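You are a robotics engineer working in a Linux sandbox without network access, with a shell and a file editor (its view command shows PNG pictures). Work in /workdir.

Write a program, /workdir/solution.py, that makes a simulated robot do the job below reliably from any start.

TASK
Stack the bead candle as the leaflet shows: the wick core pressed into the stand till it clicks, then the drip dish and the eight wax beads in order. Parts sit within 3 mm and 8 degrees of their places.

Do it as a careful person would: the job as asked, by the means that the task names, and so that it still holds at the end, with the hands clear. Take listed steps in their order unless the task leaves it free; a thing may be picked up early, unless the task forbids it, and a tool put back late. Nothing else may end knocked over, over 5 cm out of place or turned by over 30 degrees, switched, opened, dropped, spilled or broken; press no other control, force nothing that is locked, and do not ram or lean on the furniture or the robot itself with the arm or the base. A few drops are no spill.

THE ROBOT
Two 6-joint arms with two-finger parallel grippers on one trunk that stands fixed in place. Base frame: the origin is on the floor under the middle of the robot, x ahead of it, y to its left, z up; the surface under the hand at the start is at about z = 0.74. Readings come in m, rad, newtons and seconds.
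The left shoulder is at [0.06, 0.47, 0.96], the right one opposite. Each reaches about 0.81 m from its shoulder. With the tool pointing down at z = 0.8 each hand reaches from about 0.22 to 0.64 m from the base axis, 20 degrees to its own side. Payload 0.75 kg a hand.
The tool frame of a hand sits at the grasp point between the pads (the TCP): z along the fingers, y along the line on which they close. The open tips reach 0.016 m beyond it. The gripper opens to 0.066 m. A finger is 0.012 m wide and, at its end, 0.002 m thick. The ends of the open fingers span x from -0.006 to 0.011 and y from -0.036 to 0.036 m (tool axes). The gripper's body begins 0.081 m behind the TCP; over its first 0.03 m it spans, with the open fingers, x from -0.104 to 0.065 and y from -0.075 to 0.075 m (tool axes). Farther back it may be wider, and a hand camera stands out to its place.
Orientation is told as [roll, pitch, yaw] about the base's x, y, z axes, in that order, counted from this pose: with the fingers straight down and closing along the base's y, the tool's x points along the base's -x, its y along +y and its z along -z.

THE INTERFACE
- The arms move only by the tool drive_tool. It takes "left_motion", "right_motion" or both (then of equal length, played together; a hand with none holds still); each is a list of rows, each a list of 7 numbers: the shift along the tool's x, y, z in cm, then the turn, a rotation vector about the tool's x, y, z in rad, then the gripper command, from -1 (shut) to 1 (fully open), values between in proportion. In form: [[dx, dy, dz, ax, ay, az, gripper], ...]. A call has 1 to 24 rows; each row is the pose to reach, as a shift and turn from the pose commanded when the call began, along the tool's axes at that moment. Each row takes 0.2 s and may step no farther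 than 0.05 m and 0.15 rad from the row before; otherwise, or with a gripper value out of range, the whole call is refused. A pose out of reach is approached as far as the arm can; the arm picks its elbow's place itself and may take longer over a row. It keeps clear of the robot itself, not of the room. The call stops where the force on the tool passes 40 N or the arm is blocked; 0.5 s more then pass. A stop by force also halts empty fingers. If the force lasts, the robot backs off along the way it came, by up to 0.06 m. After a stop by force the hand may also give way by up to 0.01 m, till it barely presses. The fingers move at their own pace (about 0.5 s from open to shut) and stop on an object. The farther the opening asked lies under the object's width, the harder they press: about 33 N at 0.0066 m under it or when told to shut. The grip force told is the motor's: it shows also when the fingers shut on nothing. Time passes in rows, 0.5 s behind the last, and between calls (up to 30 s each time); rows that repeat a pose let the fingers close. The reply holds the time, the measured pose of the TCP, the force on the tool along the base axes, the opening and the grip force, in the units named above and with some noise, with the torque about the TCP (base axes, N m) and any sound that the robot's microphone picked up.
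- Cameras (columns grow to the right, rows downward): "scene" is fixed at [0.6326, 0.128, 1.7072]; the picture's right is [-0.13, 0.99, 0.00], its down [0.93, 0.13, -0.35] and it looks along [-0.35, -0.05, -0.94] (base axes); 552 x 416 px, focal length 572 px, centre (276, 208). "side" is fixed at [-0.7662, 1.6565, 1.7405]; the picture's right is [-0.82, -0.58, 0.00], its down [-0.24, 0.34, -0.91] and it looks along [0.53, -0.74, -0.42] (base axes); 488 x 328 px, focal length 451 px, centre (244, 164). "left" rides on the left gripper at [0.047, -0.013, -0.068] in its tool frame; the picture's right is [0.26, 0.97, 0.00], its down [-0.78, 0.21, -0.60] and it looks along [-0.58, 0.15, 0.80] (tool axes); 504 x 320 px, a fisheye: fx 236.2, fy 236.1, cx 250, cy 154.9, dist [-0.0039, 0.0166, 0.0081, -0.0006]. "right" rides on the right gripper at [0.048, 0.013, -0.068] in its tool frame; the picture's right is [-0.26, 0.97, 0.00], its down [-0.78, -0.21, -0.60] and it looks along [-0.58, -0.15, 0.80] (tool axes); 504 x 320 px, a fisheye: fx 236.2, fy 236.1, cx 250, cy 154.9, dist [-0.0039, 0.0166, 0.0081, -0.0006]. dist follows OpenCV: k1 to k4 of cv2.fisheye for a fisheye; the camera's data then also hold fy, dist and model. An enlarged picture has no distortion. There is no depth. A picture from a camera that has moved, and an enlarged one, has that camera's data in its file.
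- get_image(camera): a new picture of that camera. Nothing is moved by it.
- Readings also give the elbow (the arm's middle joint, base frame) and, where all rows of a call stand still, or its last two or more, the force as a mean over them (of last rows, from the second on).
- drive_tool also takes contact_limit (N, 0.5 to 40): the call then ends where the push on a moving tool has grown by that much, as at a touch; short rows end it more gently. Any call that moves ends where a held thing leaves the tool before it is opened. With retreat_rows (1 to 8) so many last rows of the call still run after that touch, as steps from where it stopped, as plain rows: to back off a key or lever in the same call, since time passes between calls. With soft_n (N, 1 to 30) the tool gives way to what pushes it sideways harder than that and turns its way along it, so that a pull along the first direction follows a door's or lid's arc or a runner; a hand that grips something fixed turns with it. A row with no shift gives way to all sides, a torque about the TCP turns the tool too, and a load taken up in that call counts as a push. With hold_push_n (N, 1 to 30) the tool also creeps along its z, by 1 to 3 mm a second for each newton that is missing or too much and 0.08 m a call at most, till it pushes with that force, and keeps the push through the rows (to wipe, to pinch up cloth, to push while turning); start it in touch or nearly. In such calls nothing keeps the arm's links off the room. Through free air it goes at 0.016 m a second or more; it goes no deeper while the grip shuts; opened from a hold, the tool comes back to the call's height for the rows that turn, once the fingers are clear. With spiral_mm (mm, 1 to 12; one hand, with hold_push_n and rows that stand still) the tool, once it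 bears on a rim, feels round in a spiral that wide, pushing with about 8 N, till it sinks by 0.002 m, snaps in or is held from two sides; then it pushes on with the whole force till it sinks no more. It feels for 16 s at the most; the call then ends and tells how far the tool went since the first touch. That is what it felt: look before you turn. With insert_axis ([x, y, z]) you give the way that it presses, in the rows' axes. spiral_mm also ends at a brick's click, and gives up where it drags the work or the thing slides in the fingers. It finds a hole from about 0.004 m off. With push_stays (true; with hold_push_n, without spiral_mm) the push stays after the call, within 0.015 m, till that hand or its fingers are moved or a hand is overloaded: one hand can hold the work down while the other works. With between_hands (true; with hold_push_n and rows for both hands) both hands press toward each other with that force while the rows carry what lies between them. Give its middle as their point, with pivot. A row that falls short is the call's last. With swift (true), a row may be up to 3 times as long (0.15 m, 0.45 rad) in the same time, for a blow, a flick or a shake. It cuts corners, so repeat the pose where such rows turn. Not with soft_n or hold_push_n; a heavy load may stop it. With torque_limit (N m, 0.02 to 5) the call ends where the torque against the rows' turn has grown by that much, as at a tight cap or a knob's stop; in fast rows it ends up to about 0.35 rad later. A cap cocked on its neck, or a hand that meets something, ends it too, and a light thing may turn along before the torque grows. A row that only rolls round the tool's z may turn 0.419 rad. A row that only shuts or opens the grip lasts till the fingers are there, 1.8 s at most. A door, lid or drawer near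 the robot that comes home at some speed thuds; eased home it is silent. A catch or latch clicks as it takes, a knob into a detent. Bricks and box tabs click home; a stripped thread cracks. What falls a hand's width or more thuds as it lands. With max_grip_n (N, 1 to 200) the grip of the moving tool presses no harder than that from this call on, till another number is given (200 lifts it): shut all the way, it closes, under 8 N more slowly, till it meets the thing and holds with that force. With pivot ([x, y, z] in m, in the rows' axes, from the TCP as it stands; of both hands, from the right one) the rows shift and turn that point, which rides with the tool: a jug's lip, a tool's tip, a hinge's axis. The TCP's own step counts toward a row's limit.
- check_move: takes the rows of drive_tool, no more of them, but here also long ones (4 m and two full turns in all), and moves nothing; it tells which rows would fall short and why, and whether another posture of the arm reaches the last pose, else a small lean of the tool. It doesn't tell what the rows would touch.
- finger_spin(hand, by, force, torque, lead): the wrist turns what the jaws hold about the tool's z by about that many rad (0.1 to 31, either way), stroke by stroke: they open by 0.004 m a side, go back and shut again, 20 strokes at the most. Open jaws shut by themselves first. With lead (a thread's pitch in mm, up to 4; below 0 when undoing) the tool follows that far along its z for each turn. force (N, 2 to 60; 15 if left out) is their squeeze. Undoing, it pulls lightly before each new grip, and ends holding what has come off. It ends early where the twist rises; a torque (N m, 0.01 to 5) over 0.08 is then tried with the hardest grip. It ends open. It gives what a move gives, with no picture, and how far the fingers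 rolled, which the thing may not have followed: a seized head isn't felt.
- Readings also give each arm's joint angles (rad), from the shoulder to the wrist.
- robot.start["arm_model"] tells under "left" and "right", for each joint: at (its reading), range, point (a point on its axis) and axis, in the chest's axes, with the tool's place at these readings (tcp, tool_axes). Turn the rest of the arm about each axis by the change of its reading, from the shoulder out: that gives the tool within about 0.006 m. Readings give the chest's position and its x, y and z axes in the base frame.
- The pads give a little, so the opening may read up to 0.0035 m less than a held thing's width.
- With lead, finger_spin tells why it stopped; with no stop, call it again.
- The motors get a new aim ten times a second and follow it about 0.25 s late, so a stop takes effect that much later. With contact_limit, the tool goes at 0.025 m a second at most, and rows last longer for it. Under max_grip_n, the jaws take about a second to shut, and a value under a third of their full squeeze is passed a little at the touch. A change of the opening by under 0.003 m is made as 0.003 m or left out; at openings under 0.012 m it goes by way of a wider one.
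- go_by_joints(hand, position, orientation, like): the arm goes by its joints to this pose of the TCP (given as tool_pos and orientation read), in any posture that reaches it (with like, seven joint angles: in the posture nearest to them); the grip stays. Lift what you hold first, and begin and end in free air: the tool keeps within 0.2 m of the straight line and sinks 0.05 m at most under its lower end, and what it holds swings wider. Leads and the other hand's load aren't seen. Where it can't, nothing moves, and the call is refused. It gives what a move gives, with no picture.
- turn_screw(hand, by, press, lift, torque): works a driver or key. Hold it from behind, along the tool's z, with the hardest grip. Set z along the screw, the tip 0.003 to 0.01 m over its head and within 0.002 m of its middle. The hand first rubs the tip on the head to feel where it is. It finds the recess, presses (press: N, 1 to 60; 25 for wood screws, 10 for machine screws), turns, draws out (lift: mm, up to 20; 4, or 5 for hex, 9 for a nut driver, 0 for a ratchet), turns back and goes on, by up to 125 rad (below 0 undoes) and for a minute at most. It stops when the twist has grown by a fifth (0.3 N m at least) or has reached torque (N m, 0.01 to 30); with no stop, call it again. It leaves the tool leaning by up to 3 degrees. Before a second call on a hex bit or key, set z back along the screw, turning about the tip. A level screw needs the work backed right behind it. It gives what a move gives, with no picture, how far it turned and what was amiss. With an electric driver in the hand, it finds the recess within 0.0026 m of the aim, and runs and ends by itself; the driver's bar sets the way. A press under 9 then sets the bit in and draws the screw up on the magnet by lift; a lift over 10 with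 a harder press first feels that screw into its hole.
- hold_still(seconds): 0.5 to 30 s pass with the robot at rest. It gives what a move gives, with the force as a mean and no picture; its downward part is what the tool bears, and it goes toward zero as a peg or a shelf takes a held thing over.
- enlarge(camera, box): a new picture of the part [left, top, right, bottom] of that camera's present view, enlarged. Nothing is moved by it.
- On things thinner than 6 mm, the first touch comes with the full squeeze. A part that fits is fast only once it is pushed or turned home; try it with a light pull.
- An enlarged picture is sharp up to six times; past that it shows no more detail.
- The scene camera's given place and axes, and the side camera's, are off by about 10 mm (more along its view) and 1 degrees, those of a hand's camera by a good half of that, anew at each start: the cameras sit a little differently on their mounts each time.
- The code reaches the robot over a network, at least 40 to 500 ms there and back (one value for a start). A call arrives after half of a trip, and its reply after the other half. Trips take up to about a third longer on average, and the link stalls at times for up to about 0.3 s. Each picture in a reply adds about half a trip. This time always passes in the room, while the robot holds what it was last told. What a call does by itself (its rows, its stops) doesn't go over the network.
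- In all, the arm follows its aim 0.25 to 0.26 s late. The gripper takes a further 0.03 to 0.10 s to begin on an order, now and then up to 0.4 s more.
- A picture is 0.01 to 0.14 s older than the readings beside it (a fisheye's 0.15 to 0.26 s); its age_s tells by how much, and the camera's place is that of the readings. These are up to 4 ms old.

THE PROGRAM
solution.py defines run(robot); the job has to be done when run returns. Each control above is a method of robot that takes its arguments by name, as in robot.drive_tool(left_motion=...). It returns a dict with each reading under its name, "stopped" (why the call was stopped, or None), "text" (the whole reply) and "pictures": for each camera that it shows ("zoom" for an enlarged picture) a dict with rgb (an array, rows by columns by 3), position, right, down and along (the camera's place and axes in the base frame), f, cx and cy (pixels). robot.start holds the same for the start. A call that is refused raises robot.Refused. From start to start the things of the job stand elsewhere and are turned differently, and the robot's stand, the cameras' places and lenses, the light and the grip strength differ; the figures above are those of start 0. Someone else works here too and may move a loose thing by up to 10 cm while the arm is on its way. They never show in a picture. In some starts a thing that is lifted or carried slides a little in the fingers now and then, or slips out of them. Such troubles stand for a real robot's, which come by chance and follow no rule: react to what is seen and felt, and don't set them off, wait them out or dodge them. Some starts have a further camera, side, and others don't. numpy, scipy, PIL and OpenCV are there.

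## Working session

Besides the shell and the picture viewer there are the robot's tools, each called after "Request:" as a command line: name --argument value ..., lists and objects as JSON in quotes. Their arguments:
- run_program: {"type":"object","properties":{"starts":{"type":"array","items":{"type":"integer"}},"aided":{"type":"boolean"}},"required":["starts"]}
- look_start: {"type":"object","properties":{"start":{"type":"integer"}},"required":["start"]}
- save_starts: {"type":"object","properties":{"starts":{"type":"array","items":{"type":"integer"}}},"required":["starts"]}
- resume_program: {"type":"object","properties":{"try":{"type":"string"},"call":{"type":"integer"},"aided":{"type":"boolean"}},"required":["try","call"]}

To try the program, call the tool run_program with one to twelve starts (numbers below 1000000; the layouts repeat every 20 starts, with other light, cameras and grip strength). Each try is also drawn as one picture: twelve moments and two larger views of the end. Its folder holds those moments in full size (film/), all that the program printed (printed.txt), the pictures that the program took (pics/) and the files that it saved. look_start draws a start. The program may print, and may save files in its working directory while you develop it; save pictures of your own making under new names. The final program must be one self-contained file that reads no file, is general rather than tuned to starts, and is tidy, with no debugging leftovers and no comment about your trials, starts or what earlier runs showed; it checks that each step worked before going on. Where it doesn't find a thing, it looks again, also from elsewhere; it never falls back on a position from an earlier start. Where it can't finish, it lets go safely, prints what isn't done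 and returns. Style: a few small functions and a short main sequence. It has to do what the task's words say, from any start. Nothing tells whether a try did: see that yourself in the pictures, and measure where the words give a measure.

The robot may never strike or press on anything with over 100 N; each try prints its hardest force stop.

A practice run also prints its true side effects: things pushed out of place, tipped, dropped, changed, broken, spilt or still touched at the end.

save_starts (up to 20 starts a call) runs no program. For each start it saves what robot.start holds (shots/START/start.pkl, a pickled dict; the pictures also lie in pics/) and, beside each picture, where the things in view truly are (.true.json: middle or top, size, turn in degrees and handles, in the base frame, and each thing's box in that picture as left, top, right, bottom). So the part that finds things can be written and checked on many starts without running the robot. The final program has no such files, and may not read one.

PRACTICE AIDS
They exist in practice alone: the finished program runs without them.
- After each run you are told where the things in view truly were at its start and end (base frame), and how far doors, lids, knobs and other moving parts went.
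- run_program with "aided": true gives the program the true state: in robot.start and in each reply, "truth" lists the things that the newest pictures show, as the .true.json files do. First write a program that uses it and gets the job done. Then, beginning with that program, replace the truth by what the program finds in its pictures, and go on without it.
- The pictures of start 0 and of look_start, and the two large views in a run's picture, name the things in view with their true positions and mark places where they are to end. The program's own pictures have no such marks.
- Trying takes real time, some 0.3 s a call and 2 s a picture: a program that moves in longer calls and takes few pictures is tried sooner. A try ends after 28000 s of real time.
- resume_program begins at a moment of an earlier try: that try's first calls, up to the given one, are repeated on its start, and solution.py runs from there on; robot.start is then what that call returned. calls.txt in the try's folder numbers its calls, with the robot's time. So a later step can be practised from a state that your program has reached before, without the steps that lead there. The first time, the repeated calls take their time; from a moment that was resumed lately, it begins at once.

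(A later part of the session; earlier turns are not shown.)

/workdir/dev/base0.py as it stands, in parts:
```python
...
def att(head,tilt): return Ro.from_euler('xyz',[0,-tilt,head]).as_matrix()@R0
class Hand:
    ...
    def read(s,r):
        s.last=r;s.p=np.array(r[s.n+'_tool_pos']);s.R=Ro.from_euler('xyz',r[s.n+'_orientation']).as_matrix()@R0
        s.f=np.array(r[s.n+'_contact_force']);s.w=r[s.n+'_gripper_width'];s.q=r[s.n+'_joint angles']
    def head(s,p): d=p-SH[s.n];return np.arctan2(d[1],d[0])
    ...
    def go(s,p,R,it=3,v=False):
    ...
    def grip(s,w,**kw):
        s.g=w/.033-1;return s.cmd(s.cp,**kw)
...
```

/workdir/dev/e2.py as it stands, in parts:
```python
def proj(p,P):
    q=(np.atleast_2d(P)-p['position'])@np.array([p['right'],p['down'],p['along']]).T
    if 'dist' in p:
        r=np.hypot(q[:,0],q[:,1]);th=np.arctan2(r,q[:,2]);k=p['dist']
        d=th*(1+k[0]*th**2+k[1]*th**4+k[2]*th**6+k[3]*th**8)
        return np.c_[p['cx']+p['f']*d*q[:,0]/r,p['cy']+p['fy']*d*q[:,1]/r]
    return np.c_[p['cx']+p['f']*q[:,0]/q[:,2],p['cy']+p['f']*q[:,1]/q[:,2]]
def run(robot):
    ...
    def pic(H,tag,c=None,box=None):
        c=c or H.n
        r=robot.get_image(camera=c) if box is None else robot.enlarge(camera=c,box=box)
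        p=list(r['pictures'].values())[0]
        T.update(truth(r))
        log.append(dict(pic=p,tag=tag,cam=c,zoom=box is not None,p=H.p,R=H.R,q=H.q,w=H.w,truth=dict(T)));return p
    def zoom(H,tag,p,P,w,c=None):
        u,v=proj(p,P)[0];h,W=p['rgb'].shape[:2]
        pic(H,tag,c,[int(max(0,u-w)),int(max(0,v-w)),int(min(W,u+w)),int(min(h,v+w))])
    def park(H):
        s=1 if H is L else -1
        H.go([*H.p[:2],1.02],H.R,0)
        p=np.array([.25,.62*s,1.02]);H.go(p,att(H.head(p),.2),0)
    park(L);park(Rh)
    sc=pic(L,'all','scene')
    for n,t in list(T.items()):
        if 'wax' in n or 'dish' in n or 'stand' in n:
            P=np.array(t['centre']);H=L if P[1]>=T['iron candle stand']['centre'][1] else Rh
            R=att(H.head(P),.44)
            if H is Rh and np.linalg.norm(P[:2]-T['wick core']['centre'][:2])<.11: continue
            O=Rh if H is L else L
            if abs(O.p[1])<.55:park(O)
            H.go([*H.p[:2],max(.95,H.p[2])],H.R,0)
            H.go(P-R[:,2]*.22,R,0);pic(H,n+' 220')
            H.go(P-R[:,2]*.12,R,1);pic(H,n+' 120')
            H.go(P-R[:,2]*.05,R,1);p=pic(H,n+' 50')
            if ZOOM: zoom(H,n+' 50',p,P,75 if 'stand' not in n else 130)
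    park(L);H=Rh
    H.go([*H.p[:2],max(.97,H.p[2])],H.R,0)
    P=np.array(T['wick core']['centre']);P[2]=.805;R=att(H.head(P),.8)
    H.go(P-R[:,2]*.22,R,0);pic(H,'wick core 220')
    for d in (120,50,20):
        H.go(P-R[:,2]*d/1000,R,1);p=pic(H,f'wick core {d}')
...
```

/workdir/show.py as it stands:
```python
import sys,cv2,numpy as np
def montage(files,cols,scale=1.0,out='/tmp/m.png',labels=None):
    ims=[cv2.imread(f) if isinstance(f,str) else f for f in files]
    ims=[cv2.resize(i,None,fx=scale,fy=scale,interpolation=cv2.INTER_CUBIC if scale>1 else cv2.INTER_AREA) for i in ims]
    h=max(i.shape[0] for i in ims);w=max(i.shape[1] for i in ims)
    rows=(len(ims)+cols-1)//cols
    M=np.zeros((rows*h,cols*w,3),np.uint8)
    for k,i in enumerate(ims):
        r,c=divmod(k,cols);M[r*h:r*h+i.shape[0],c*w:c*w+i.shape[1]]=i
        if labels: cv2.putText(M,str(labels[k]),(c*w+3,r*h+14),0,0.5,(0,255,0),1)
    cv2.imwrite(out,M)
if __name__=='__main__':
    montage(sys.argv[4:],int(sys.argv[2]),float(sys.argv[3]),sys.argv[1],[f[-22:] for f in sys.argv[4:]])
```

View /tmp/m.png

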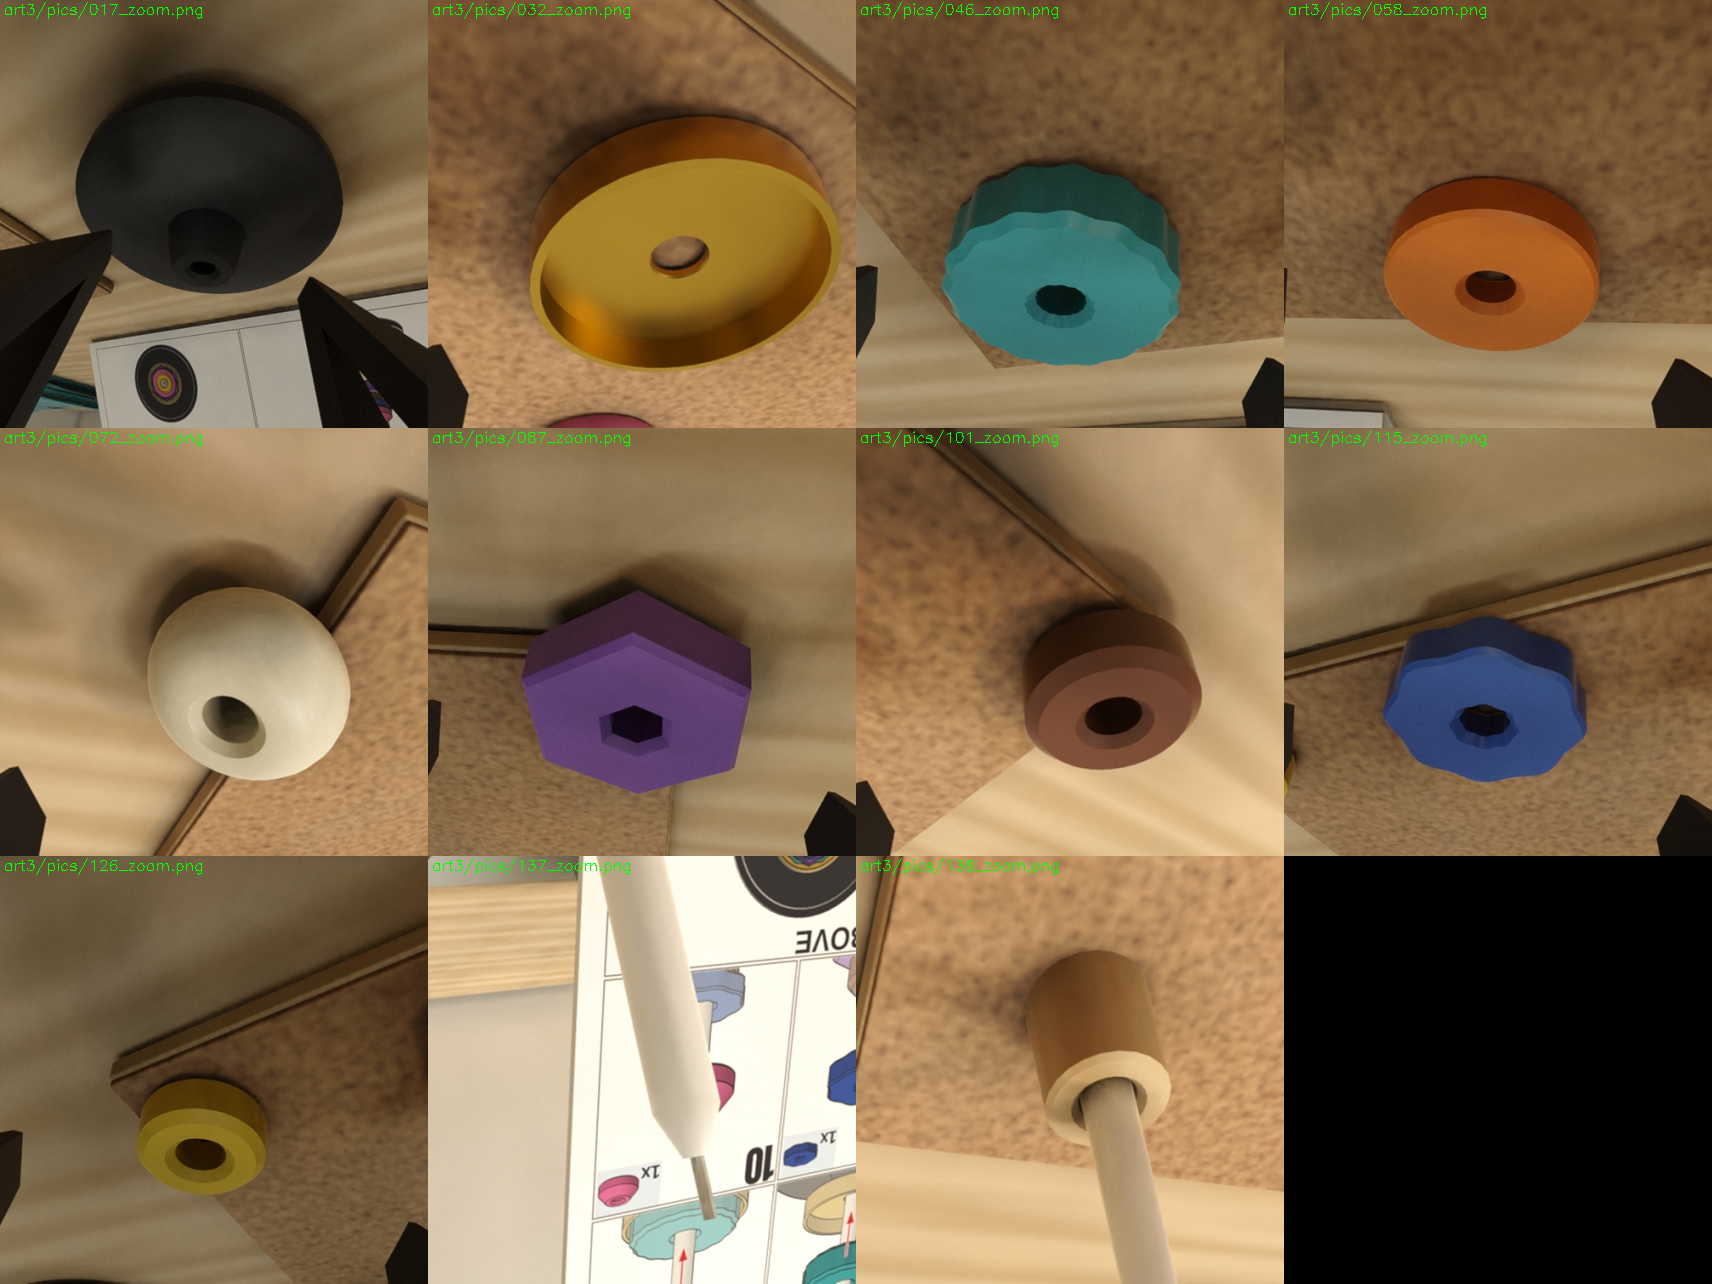

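View /tmp/m2.png

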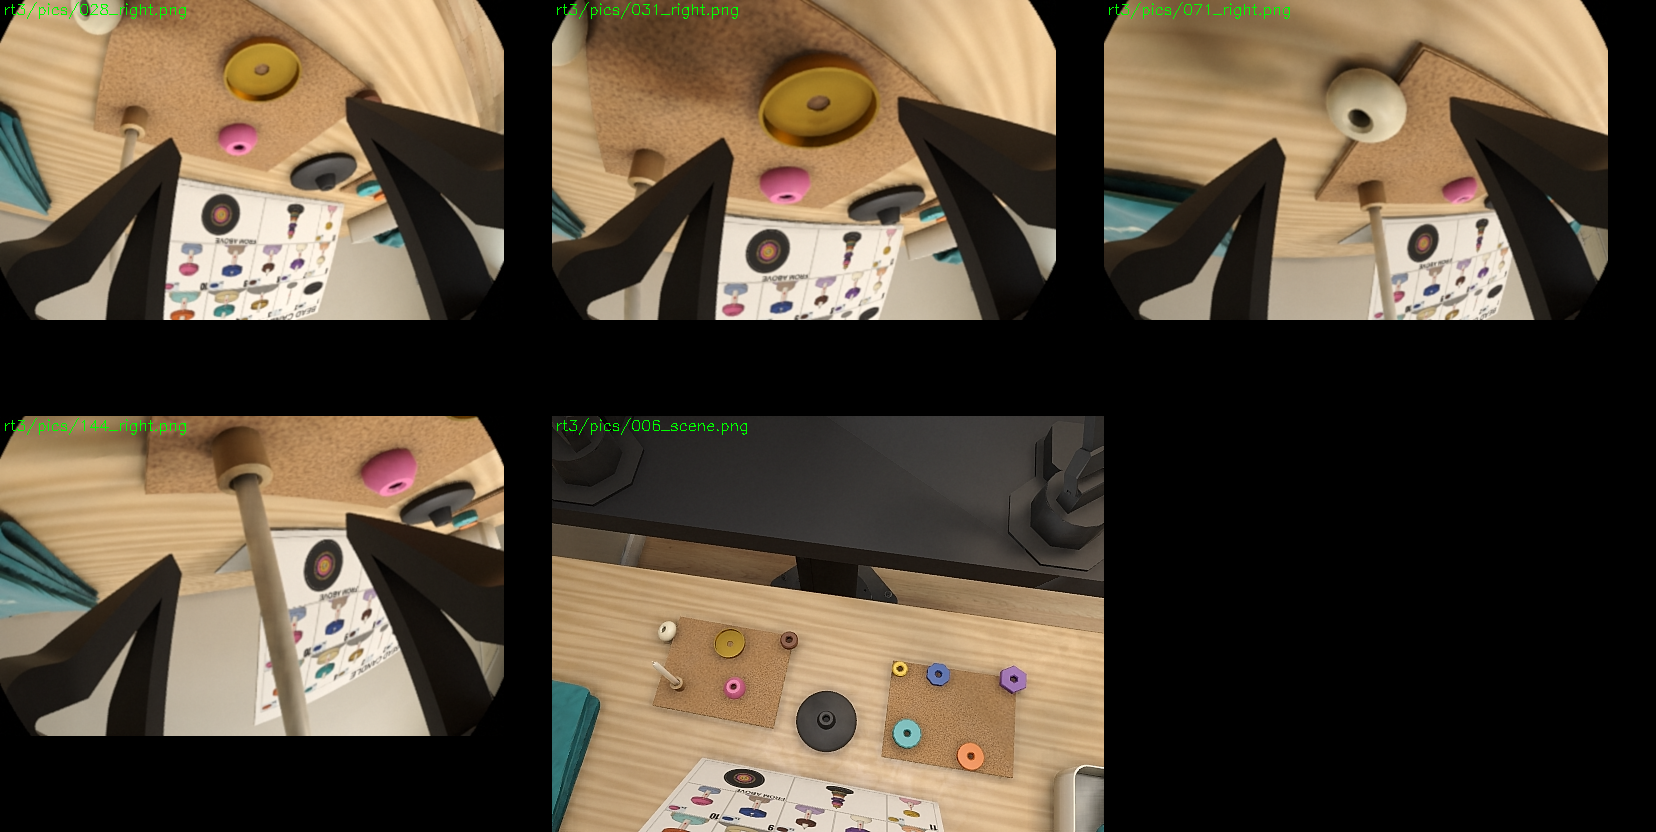

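```bash
cd /workdir; cat > dev/vis.py <<'E'
import cv2
import numpy as np
from scipy.spatial.transform import Rotation

MM = 0.001
UP = np.array([0.0, 0.0, 1.0])


def unit(v):
    return v / (np.linalg.norm(v, axis=-1, keepdims=True) + 1e-12)


def turn(vector):
    return Rotation.from_rotvec(vector).as_matrix()


def turn_vector(matrix):
    return Rotation.from_matrix(matrix).as_rotvec()


class Shape:
    """A turned part: a closed (radius, height) profile in mm, with lobes or flats round it."""

    def __init__(self, profile, lobes=0, depth=0.0):
        corners = np.array(profile, float) * MM
        self.radius, self.height = corners.max(0)
        self.lobes, self.depth = lobes, depth
        self.solid = cv2.fillPoly(np.zeros((800, 300), np.uint8), [np.int32(np.round(corners * 5000))], 1)
        self.solid = cv2.erode(self.solid, np.ones((3, 3)), borderValue=0)
        rings = np.vstack([np.linspace(a, b, int(np.linalg.norm(b - a) / (2.5 * MM)) + 2)[:-1]
                           for a, b in zip(corners, np.roll(corners, -1, 0))])
        angle = np.linspace(0, 2 * np.pi, 97)[:-1]
        radius = rings[:, :1] * self.waist(angle)
        self.mesh = np.dstack([radius * np.cos(angle), radius * np.sin(angle), rings[:, 1:] + 0 * angle])
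        self.steps = [np.roll(self.mesh, -1, axis) - self.mesh for axis in (0, 1)]
        self.normals = unit(np.cross(self.steps[1] + np.roll(self.steps[1], -1, 0), self.steps[0]))
        self.sharp = (self.normals * np.roll(self.normals, 1, 0)).sum(2) < 0.88

    def waist(self, angle):
        if self.lobes == 6:
            return np.cos(np.pi / 6) / np.cos(angle % (np.pi / 3) - np.pi / 6)
        return 1 - self.depth * (1 - np.cos(self.lobes * angle)) / 2

    def edges(self, eye):
        """Middles and spans of the creases and outlines that are seen from eye."""
        facing = (self.normals * (eye - self.mesh)).sum(2) > 0
        below, beside = np.roll(facing, 1, 0), np.roll(facing, 1, 1)
        chosen = [facing != beside, (facing != below) | (self.sharp & facing)]
        spans = np.vstack([step[c] for step, c in zip(self.steps, chosen)])
        points = np.vstack([self.mesh[c] for c in chosen]) + spans / 2
        seen = ~self.hides(points, eye)
        return points[seen], spans[seen]

    def hides(self, points, eye):
        way = points[:, None] + unit(eye - points)[:, None] * np.geomspace(MM, 0.1, 40)[:, None]
        x, y, z = way.transpose(2, 0, 1)
        r = np.hypot(x, y) / self.waist(np.arctan2(y, x))
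        return self.solid[np.clip(z * 5000 + 0.5, 0, 799).astype(int), np.clip(r * 5000 + 0.5, 1, 299).astype(int)].any(1)


def bead(radius, height, bevel, lobes=0, depth=0.0, bore=6.0, mouth=8.5):
    return Shape([(bore, 2.5), (mouth, 0), (radius - bevel, 0), (radius, bevel), (radius, height - bevel),
                  (radius - bevel, height), (mouth, height), (bore, height - 2.5)], lobes, depth)


class View:
    """An undistorted picture with its camera."""

    def __init__(self, picture):
        self.rgb = picture["rgb"]
        self.eye = np.array(picture["position"], float)
        self.axes = np.array([picture["right"], picture["down"], picture["along"]], float)
        self.f, self.centre = picture["f"], np.array([picture["cx"], picture["cy"]]) - 0.5
        log = np.log(self.rgb.astype(np.float32) + 12)
        self.tones = 2 * log - 1.4 * log.mean(2, keepdims=True)

    def pixels(self, points):
        local = (points - self.eye) @ self.axes.T
        return self.centre + self.f * local[..., :2] / local[..., 2:]

    def ray(self, pixel):
        return np.append((pixel - self.centre) / self.f, 1) @ self.axes

    def outline(self, shape, place, axes):
        """Points of the shape's edges, their pixels, normals in the picture and lengths."""
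        points, spans = shape.edges((self.eye - place) @ axes)
        points, spans = points @ axes.T + place, spans @ axes.T
        along = self.pixels(points + spans / 2) - self.pixels(points - spans / 2)
        return points, self.pixels(points), unit(along)[:, ::-1] * [1, -1], np.linalg.norm(along, axis=1)


def sample(image, pixels):
    return cv2.remap(image, pixels.astype(np.float32), None, cv2.INTER_LINEAR, borderMode=cv2.BORDER_REPLICATE)


def slide(view, shape, poses, slack, shrink=3):
    """Each pose slid across the picture, by up to slack, to where its edges match; best first."""
    small = cv2.resize(view.tones, None, fx=1 / shrink, fy=1 / shrink, interpolation=cv2.INTER_AREA)
    slope = (cv2.Scharr(small, -1, 1, 0) + 1j * cv2.Scharr(small, -1, 0, 1)) / 32
    field = (slope ** 2).sum(2) / ((abs(slope) ** 2).sum(2) + 0.04 ** 2)
    field = cv2.GaussianBlur(np.dstack([field.real, field.imag]).astype(np.float32), (0, 0), 1.0)
    found = []
    for place, axes in poses:
        _, pixels, normals, lengths = view.outline(shape, place, axes)
        metres = shrink * ((place - view.eye) @ view.axes[2]) / view.f
        reach = int(slack / metres) + 1
        cells = np.round((pixels + 0.5) / shrink - 0.5).astype(int)
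        near = ((cells > -reach) & (cells < np.array(field.shape[1::-1]) + reach)).all(1)
        if not near.any():
            continue
        cells, low = cells[near], cells[near].min(0)
        size = cells.max(0) - low + 1
        votes = (lengths * (normals @ [1, 1j]) ** 2)[near] / lengths[near].sum()
        stencil = np.zeros((size[1], size[0], 2), np.float32)
        np.add.at(stencil, tuple((cells - low).T[::-1]), np.c_[votes.real, votes.imag])
        window = cv2.warpAffine(field, np.c_[np.eye(2), reach - low], tuple(int(s) for s in size + 2 * reach))
        _, score, _, spot = cv2.minMaxLoc(cv2.matchTemplate(window, stencil, cv2.TM_CCORR))
        found.append((score, place + metres * (np.array(spot) - reach) @ view.axes[:2], axes))
    return [pose[1:] for pose in sorted(found, key=lambda pose: -pose[0])]


def edge_gaps(image, pixels, normals, width):
    """How far along each normal the likeliest edge lies, and how clear it is (0 to 1)."""
    offsets = np.arange(-int(2 * width) - 2, int(2 * width) + 3)
    spots = pixels[:, None] + offsets[:, None] * normals[:, None]
    aside = 2 * normals[:, None, ::-1] * [1, -1]
    strips = [sample(image, spots + k * aside) for k in (-1, 0, 1)]
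    across = np.linalg.norm(np.gradient(sum(strips) / 3, axis=1), axis=2)
    along = np.linalg.norm(strips[2] - strips[0], axis=2)[:, 1:-1] / 4
    before, here, after = across[:, :-2], across[:, 1:-1], across[:, 2:]
    gaps = offsets[1:-1] + np.clip(0.5 * (after - before) / np.maximum(2 * here - before - after, 1e-9), -1, 1)
    clear = (here >= before) * (here > after) * here / (here + 3 * along + 0.012) * np.exp(-0.5 * (gaps / width) ** 2)
    best = np.arange(len(pixels)), clear.argmax(1)
    return gaps[best], clear[best]


def refine(view, shape, place, axes, stiff=1.0, widths=(6, 5, 4, 3, 2.5, 2, 1.5, 1.5, 1.5)):
    """Pull the shape's edges onto the picture's; stiff resists turning. Gives (match, place, axes)."""
    image = cv2.GaussianBlur(view.tones, (0, 0), 1.2)
    first = axes
    for width in widths:
        points, pixels, normals, lengths = view.outline(shape, place, axes)
        lengths = lengths * ((pixels > 3) & (pixels < np.array(image.shape[1::-1]) - 4)).all(1)
        gaps, clear = edge_gaps(image, pixels, normals, width)
        moves = [e + 0 * points for e in np.eye(3)] + [np.cross(e, points - place) for e in np.eye(3)]
        rates = np.array([((view.pixels(points + 1e-5 * m) - pixels) * normals).sum(1) * 1e5 for m in moves])
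        weighted = rates * lengths * clear
        prior = np.repeat([1e5, 100 * stiff], 3)
        pull = prior * np.r_[0, 0, 0, turn_vector(first @ axes.T)]
        step = np.linalg.solve(weighted @ rates.T + np.diag(prior), weighted @ gaps + pull)
        place, axes = place + step[:3], turn(step[3:]) @ axes
    return (clear @ lengths) / (lengths.sum() + 20), place, axes
E
cat > dev/shapes.py <<'E'
from vis import *
def arc(r0,R,h,n=10):
    t=np.linspace(0,np.pi,n+1); return [(r0+(R-r0)*np.sin(a),h/2*(1-np.cos(a))) for a in t]
def bd(R,h,lobes=0):
    return lambda b,bz,bore,mouth,cz,H,depth=0: Shape([(bore,cz),(mouth,0),(R-b,0),(R,bz),(R,H-bz),(R-b,H),(mouth,H),(bore,H-cz)],lobes,depth/R)
G={
'fluted':(bd(25.5,16,16),[1.5,1.5,6,8.5,2.5,16,1.0]),
'flat':(bd(23,10),[1.5,1.5,6,8.5,2.5,10]),
'six-sided':(bd(26,14,6),[1.5,1.5,7,9.5,2.5,14]),
'drum':(bd(17,14),[2.5,2.5,6,8.5,2.5,14]),
'flower':(bd(22,10,8),[1.5,1.5,6,8.5,2.5,10,2.]),
'small':(bd(14,12),[2,2,6,8.5,2.5,12]),
'round':(lambda r0,bore,mouth,cz,H:Shape([(bore,cz),(mouth,0)]+arc(r0,20,H)+[(mouth,H),(bore,H-cz)]),[9,6,8.5,2.5,22]),
'cone':(lambda a,b,c,d,bore,mouth,cz,H:Shape([(bore,cz),(mouth,0),(a,0),(20,b),(20,c),(d,H),(mouth,H),(bore,H-cz)]),[18,2,6,13,6,8.5,2.5,18]),
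'drip':(lambda a,b,bore,mouth,H:Shape([(bore,0),(29,0),(29,H),(a,H),(a,b),(mouth,b)]),[27,2,6,6,11]),
'iron':(lambda a,b,c,d,e,f,g,H:Shape([(0,0),(55,0),(55,a),(b,c),(d,H),(e,H),(f,H-g),(f,12),(0,12)]),[6,17,12,12,8,5.5,3,34]),
}
def draw(v,sh,place,axes,col=(0,255,0),im=None):
    im=v.rgb[:,:,::-1].copy() if im is None else im
    for u in v.outline(sh,place,axes)[1]:
        if np.abs(u).max()<5000: cv2.circle(im,tuple(int(x) for x in np.round(u*8)),7,col,-1,cv2.LINE_AA,3)
    return im
E
cat > dev/t1.py <<'E'
import sys,pickle,time;sys.path[:0]=['dev','.']
from shapes import *
from show import montage
np.set_printoptions(precision=1,suppress=True,linewidth=200)
ims=[];out=[]
for f in sys.argv[1:]:
  for e in pickle.load(open(f+'/log.pkl','rb')):
    k=e['tag'].split()[0]
    if not e['zoom'] or k not in G: continue
    t=e['truth'][e['tag'].rsplit(' ',1)[0]]
    sh=G[k][0](*G[k][1]);v=View(e['pic']);c=np.array(t['centre'])
    t0=time.time()
    tl=[np.eye(3)] if t['tilt']==0 else [turn(np.radians(t['tilt'])*np.array([np.cos(a),np.sin(a),0])) for a in np.arange(12)*np.pi/6]
    ys=np.arange(6)*2*np.pi/sh.lobes/6 if sh.lobes else [0]
    poses=[(v.eye+(c-v.eye)*s-A[:,2]*sh.height/2,A@turn(UP*y)) for s in np.arange(.88,1.13,.03) for A in tl for y in ys]
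    c0=slide(v,sh,poses,.025);t1=time.time()
    rs=sorted([refine(v,sh,*p) for p in c0[:4]],key=lambda r:-r[0]);r=rs[0]
    print(k,e['cam'],np.array([x[0]*100 for x in rs]),'d',(r[1]+r[2][:,2]*sh.height/2-c)*1000,'ax',np.degrees(r[2][:2,2]),t['tilt'],'%.2f %.2f'%(t1-t0,time.time()-t1))
    ims.append(draw(v,sh,*r[1:]));out.append((k,e['pic'],r))
montage(ims,6,.6);pickle.dump(out,open('/tmp/fits.pkl','wb'))
E
python3 dev/t1.py runs/004_start3 runs/004_start13
```

```text
iron left [47.5 44.5 41.3 27.5] d [ 5.5 -5.2 11. ] ax [-1.4  2.9] 0 0.05 0.13
drip right [51.  39.4 38.  34.7] d [-8.2  1.2 12.8] ax [-1.7 -1.3] 0 0.04 0.12
fluted left [48.2 48.  48.  48. ] d [ 7.3 -3.7  4.6] ax [0.4 1.5] 0 0.27 0.13
flat left [45.7 45.6 45.3 34. ] d [ 6.7 -0.8  4.6] ax [-1.8  1.4] 0 0.04 0.14
round right [56.1 56.  37.1 35.9] d [-7.5  1.9 12.8] ax [  4.7 -28.2] 29 0.42 0.10
six-sided left [62.3 62.1 61.8 24.3] d [7.3 0.  4.5] ax [-1.   1.2] 0 0.24 0.11
drum right [54.6 54.3 54.3 35.2] d [-7.9  1.4 12.6] ax [-1.4 -1.4] 0 0.04 0.11
flower left [43.4 43.4 43.3 43.2] d [ 5.6 -3.7  5.6] ax [-1.2  2.2] 0 0.22 0.10
small left [53.2 53.1 53.1 53. ] d [ 6.3 -5.9  5. ] ax [-0.   1.7] 0 0.03 0.10
iron left [49.5 40.8 36.6 33.4] d [-4.7 -5.4  2.7] ax [-2.5 -0.8] 0 0.04 0.15
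drip right [52.7 52.2 46.3 35.7] d [-2.5  1.   4.7] ax [-1.3 -1.2] 0 0.05 0.11
fluted left [49.3 49.3 49.2 49.2] d [-3.2 -6.6 -3.6] ax [ -1.1 -19.6] 18 3.04 0.12
flat left [46.9 46.9 46.8 38.3] d [-2.2 -8.2 -2. ] ax [-1.2 -1.8] 0 0.04 0.11
round right [51.5 51.5 37.8 37.8] d [ 0.4 -0.8  4.5] ax [ 1.9 -1. ] 0 0.04 0.08
six-sided left [64.5 64.5 64.5 38.6] d [-3.6 -8.3 -2.4] ax [-0.2 -1.2] 0 0.22 0.10
drum right [50.5 50.4 50.4 50. ] d [-1.   0.8  3.2] ax [-1.5 -0.8] 0 0.03 0.12
flower left [39.4 39.2 38.9 38.8] d [-5.1 -6.8 -1.6] ax [-1.3 -0.5] 0 0.22 0.12
cone right [33.8 33.4 33.2 32.7] d [-3.5  0.1  5. ] ax [-12.8  14.5] 21 0.38 0.09
small left [52.3 52.2 51.7 49.4] d [-1.8 -8.9 -2.7] ax [-0. -1.] 0 0.03 0.09
```

View /tmp/m.png

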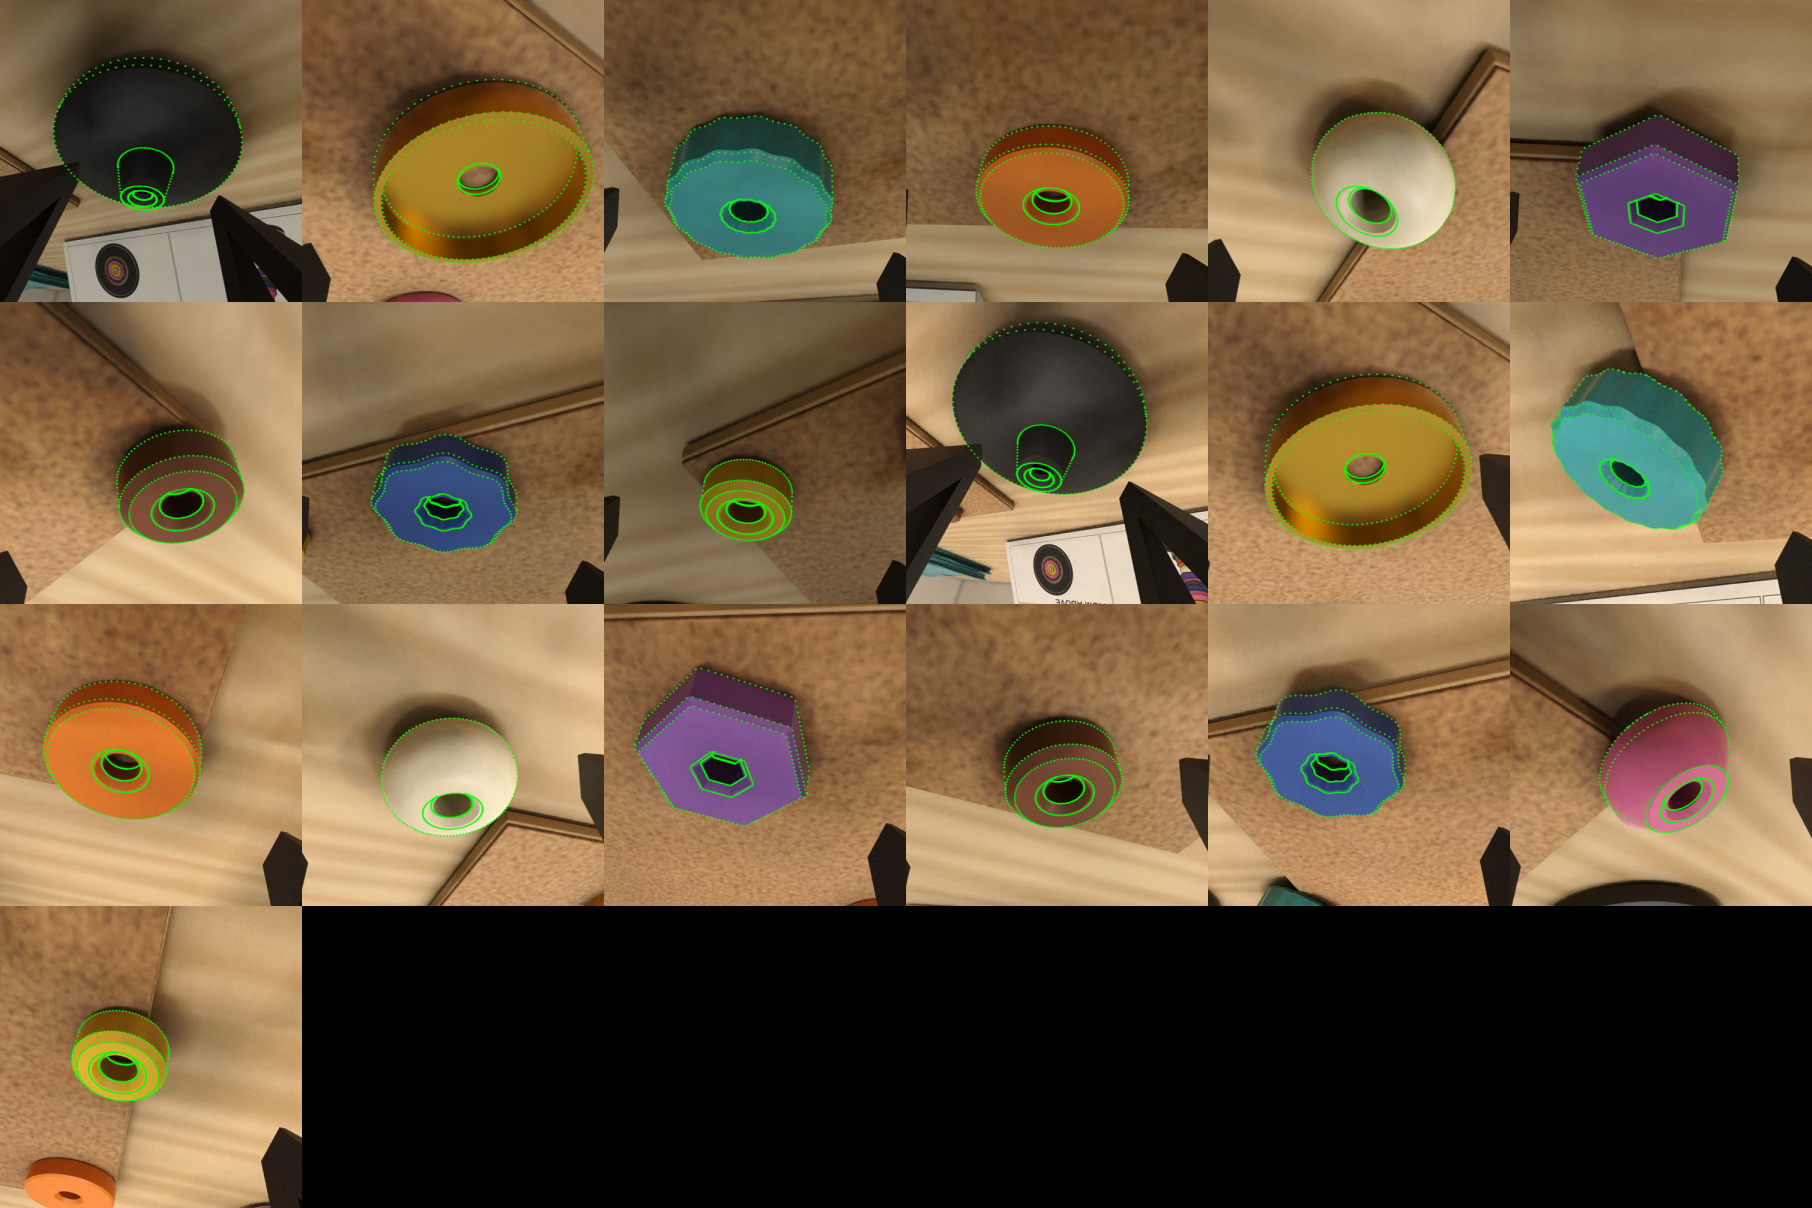

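```bash
cd /workdir; python3 - <<'E'
s=open('dev/e2.py').read()
s=s.replace("""    sc=pic(L,'all','scene')
""","""    sc=pic(L,'all','scene')
    for n,t in list(T.items()):
        if 'wax' in n or 'dish' in n or 'stand' in n or 'wick' in n:
            P=np.array(t['centre']);d=np.linalg.norm(P-sc['position'])
            zoom(L,n+' scene',sc,P,max(40,.075*sc['f']/d),'scene')
    for H in (L,Rh):
        p=np.array([.38,.25 if H is L else -.12,.95]);H.go(p,att(H.head(p),0),0)
        for w in (.066,.045,.025,.01,.066):
            H.grip(w);robot.hold_still(seconds=.5);pic(H,'fingers',box=[110,40,390,320])
        park(H)
""").replace("H.go(P-R[:,2]*.22,R,0);pic(H,n+' 220')","H.go(P-R[:,2]*.22,R,0)").replace("H.go(P-R[:,2]*.12,R,1);pic(H,n+' 120')","H.go(P-R[:,2]*.12,R,1);p=pic(H,n+' 120');zoom(H,n+' 120',p,P,55 if 'stand' not in n else 85)")
open('dev/e3.py','w').write(s)
E
cat dev/base0.py dev/e3.py > solution.py
```

```text
(no output)
```

Request:
run_program --starts '[31,38,19]' --aided true

```text
start 31: the program ran to its end; ended at 177 s after 157 calls; force stops 0; side effects: none; picture: runs/005_start31/film.png
truly, at the start (base frame, m): iron candle stand middle [0.336, 0.102, 0.757], turned -87.0 degrees; drip dish middle [0.305, -0.09, 0.754], turned 90.0 degrees; fluted wax bead middle [0.388, 0.238, 0.757], turned 86.0 degrees; flat wax bead middle [0.315, 0.426, 0.754], turned -101.0 degrees; round wax bead middle [0.379, -0.267, 0.753], turned 16.0 degrees; six-sided wax bead middle [0.284, 0.357, 0.756], turned 94.0 degrees; drum wax bead middle [0.41, -0.135, 0.756], turned -171.0 degrees; flower wax bead middle [0.313, 0.221, 0.754], turned -49.0 degrees; cone wax bead middle [0.273, -0.024, 0.758], turned 169.0 degrees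; small wax bead middle [0.41, 0.433, 0.753], turned 159.0 degrees; wick core middle [0.39, -0.21, 0.825], turned 90.0 degrees; core board middle [0.345, -0.135, 0.755], turned -90.0 degrees; bead board middle [0.348, 0.317, 0.744], turned -94.0 degrees; bead candle leaflet middle [0.595, 0.129, 0.873], turned -88.0 degrees; folded teal t-shirt middle [0.579, -0.479, 0.769], turned -89.0 degrees; folded teal t-shirt middle [0.596, -0.474, 0.749], turned -91.0 degrees
truly, at the end (base frame, m): iron candle stand middle [0.336, 0.102, 0.757], turned -87.0 degrees; drip dish middle [0.305, -0.09, 0.754], turned 90.0 degrees; fluted wax bead middle [0.388, 0.238, 0.757], turned 86.0 degrees; flat wax bead middle [0.315, 0.426, 0.754], turned -101.0 degrees; round wax bead middle [0.379, -0.267, 0.753], turned 16.0 degrees; six-sided wax bead middle [0.284, 0.357, 0.756], turned 94.0 degrees; drum wax bead middle [0.41, -0.135, 0.756], turned -171.0 degrees; flower wax bead middle [0.313, 0.221, 0.754], turned -49.0 degrees; cone wax bead middle [0.273, -0.024, 0.758], turned 169.0 degrees; small wax bead middle [0.41, 0.433, 0.753], turned 159.0 degrees; wick core middle [0.39, -0.21, 0.825], turned 90.0 degrees; core board middle [0.345, -0.135, 0.755], turned -90.0 degrees; teal t-shirt middle [0.523, 0.634, 0.79], its own corners (two of the hem, then the upper outer ends) [[0.622, 0.591, 0.746], [0.59, 0.61, 0.745], [0.62, 0.674, 0.775], [0.62, 0.659, 0.748]], the middle of its top edge [0.464, 0.656, 0.822], 12% lying open; washing basket middle [0.52, 0.64, 0.782], turned -90.0 degrees; folded teal t-shirt middle [0.579, -0.479, 0.769], turned -89.0 degrees; folded teal t-shirt middle [0.596, -0.474, 0.749], turned -91.0 degrees

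start 38: the program ran to its end; ended at 205 s after 171 calls; force stops 0; side effects: none; picture: runs/005_start38/film.png
truly, at the start (base frame, m): iron candle stand middle [0.445, 0.085, 0.757], turned -90.0 degrees; drip dish middle [0.495, -0.145, 0.754], turned -77.0 degrees; fluted wax bead middle [0.505, 0.22, 0.757], turned -166.0 degrees; flat wax bead middle [0.359, 0.19, 0.753], turned -120.0 degrees; round wax bead middle [0.351, -0.173, 0.756], turned -3.0 degrees; six-sided wax bead middle [0.403, 0.35, 0.756], turned 90.0 degrees; drum wax bead middle [0.403, -0.009, 0.754], turned 169.0 degrees; flower wax bead middle [0.501, 0.317, 0.754], turned 167.0 degrees; cone wax bead middle [0.498, -0.033, 0.758], turned -4.0 degrees; small wax bead middle [0.424, 0.185, 0.753], turned -178.0 degrees; wick core middle [0.496, -0.203, 0.825], turned 90.0 degrees; bead board middle [0.445, 0.305, 0.744], turned -90.0 degrees; core board middle [0.45, -0.128, 0.755], turned -90.0 degrees; bead candle leaflet middle [0.67, 0.05, 0.873], turned -86.0 degrees
truly, at the end (base frame, m): iron candle stand middle [0.492, 0.07, 0.757], turned -91.0 degrees; drip dish middle [0.495, -0.145, 0.754], turned -77.0 degrees; fluted wax bead middle [0.505, 0.22, 0.757], turned -166.0 degrees; flat wax bead middle [0.359, 0.19, 0.753], turned -120.0 degrees; round wax bead middle [0.351, -0.173, 0.756], turned -3.0 degrees; six-sided wax bead middle [0.403, 0.35, 0.756], turned 90.0 degrees; drum wax bead middle [0.403, -0.009, 0.754], turned 169.0 degrees; flower wax bead middle [0.501, 0.317, 0.754], turned 167.0 degrees; cone wax bead middle [0.498, -0.033, 0.758], turned -4.0 degrees; small wax bead middle [0.424, 0.185, 0.753], turned -178.0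 degrees; wick core middle [0.496, -0.203, 0.825], turned 90.0 degrees; core board middle [0.45, -0.128, 0.755], turned -90.0 degrees; folded teal t-shirt middle [0.679, -0.479, 0.769], turned -89.0 degrees; folded teal t-shirt middle [0.696, -0.474, 0.749], turned -91.0 degrees; teal t-shirt middle [0.623, 0.634, 0.79], its own corners (two of the hem, then the upper outer ends) [[0.723, 0.591, 0.746], [0.69, 0.609, 0.745], [0.72, 0.674, 0.775], [0.72, 0.659, 0.748]], the middle of its top edge [0.565, 0.656, 0.822], 12% lying open; washing basket middle [0.62, 0.64, 0.782], turned -90.0 degrees

start 19: the program ran to its end; ended at 166 s after 157 calls; force stops 0; side effects: none; picture: runs/005_start19/film.png
truly, at the start (base frame, m): iron candle stand middle [0.429, 0.028, 0.757], turned -101.0 degrees; drip dish middle [0.373, -0.155, 0.754], turned -154.0 degrees; fluted wax bead middle [0.491, 0.205, 0.757], turned -56.0 degrees; flat wax bead middle [0.497, 0.364, 0.754], turned -77.0 degrees; round wax bead middle [0.389, -0.269, 0.76], turned 175.0 degrees; six-sided wax bead middle [0.36, 0.282, 0.756], turned 94.0 degrees; drum wax bead middle [0.514, -0.168, 0.756], turned -88.0 degrees; flower wax bead middle [0.402, 0.141, 0.753], turned 26.0 degrees; cone wax bead middle [0.378, -0.079, 0.758], turned -98.0 degrees; small wax bead middle [0.362, 0.217, 0.755], turned 120.0 degrees; wick core middle [0.49, -0.26, 0.825], turned 90.0 degrees; core board middle [0.445, -0.185, 0.755], turned -90.0 degrees; bead board middle [0.443, 0.263, 0.744], turned -87.0 degrees; bead candle leaflet middle [0.667, 0.076, 0.873], turned -89.0 degrees
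truly, at the end (base frame, m): iron candle stand middle [0.48, 0.046, 0.757], turned -107.0 degrees; drip dish middle [0.373, -0.155, 0.754], turned -154.0 degrees; fluted wax bead middle [0.491, 0.205, 0.757], turned -56.0 degrees; flat wax bead middle [0.497, 0.364, 0.754], turned -77.0 degrees; round wax bead middle [0.389, -0.269, 0.76], turned 175.0 degrees; six-sided wax bead middle [0.36, 0.282, 0.756], turned 94.0 degrees; drum wax bead middle [0.514, -0.168, 0.756], turned -88.0 degrees; flower wax bead middle [0.402, 0.141, 0.753], turned 26.0 degrees; cone wax bead middle [0.378, -0.079, 0.758], turned -98.0 degrees; small wax bead middle [0.362, 0.217, 0.755], turned 120.0 degrees; wick core middle [0.49, -0.26, 0.825], turned 90.0 degrees; core board middle [0.445, -0.185, 0.755], turned -90.0 degrees; folded teal t-shirt middle [0.679, -0.529, 0.769], turned -89.0 degrees; teal t-shirt middle [0.623, 0.584, 0.79], its own corners (two of the hem, then the upper outer ends) [[0.722, 0.541, 0.746], [0.69, 0.56, 0.745], [0.72, 0.624, 0.775], [0.72, 0.609, 0.748]], the middle of its top edge [0.564, 0.606, 0.822], 12% lying open; folded teal t-shirt middle [0.696, -0.524, 0.749], turned -91.0 degrees; washing basket middle [0.62, 0.59, 0.782], turned -90.0 degrees
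```

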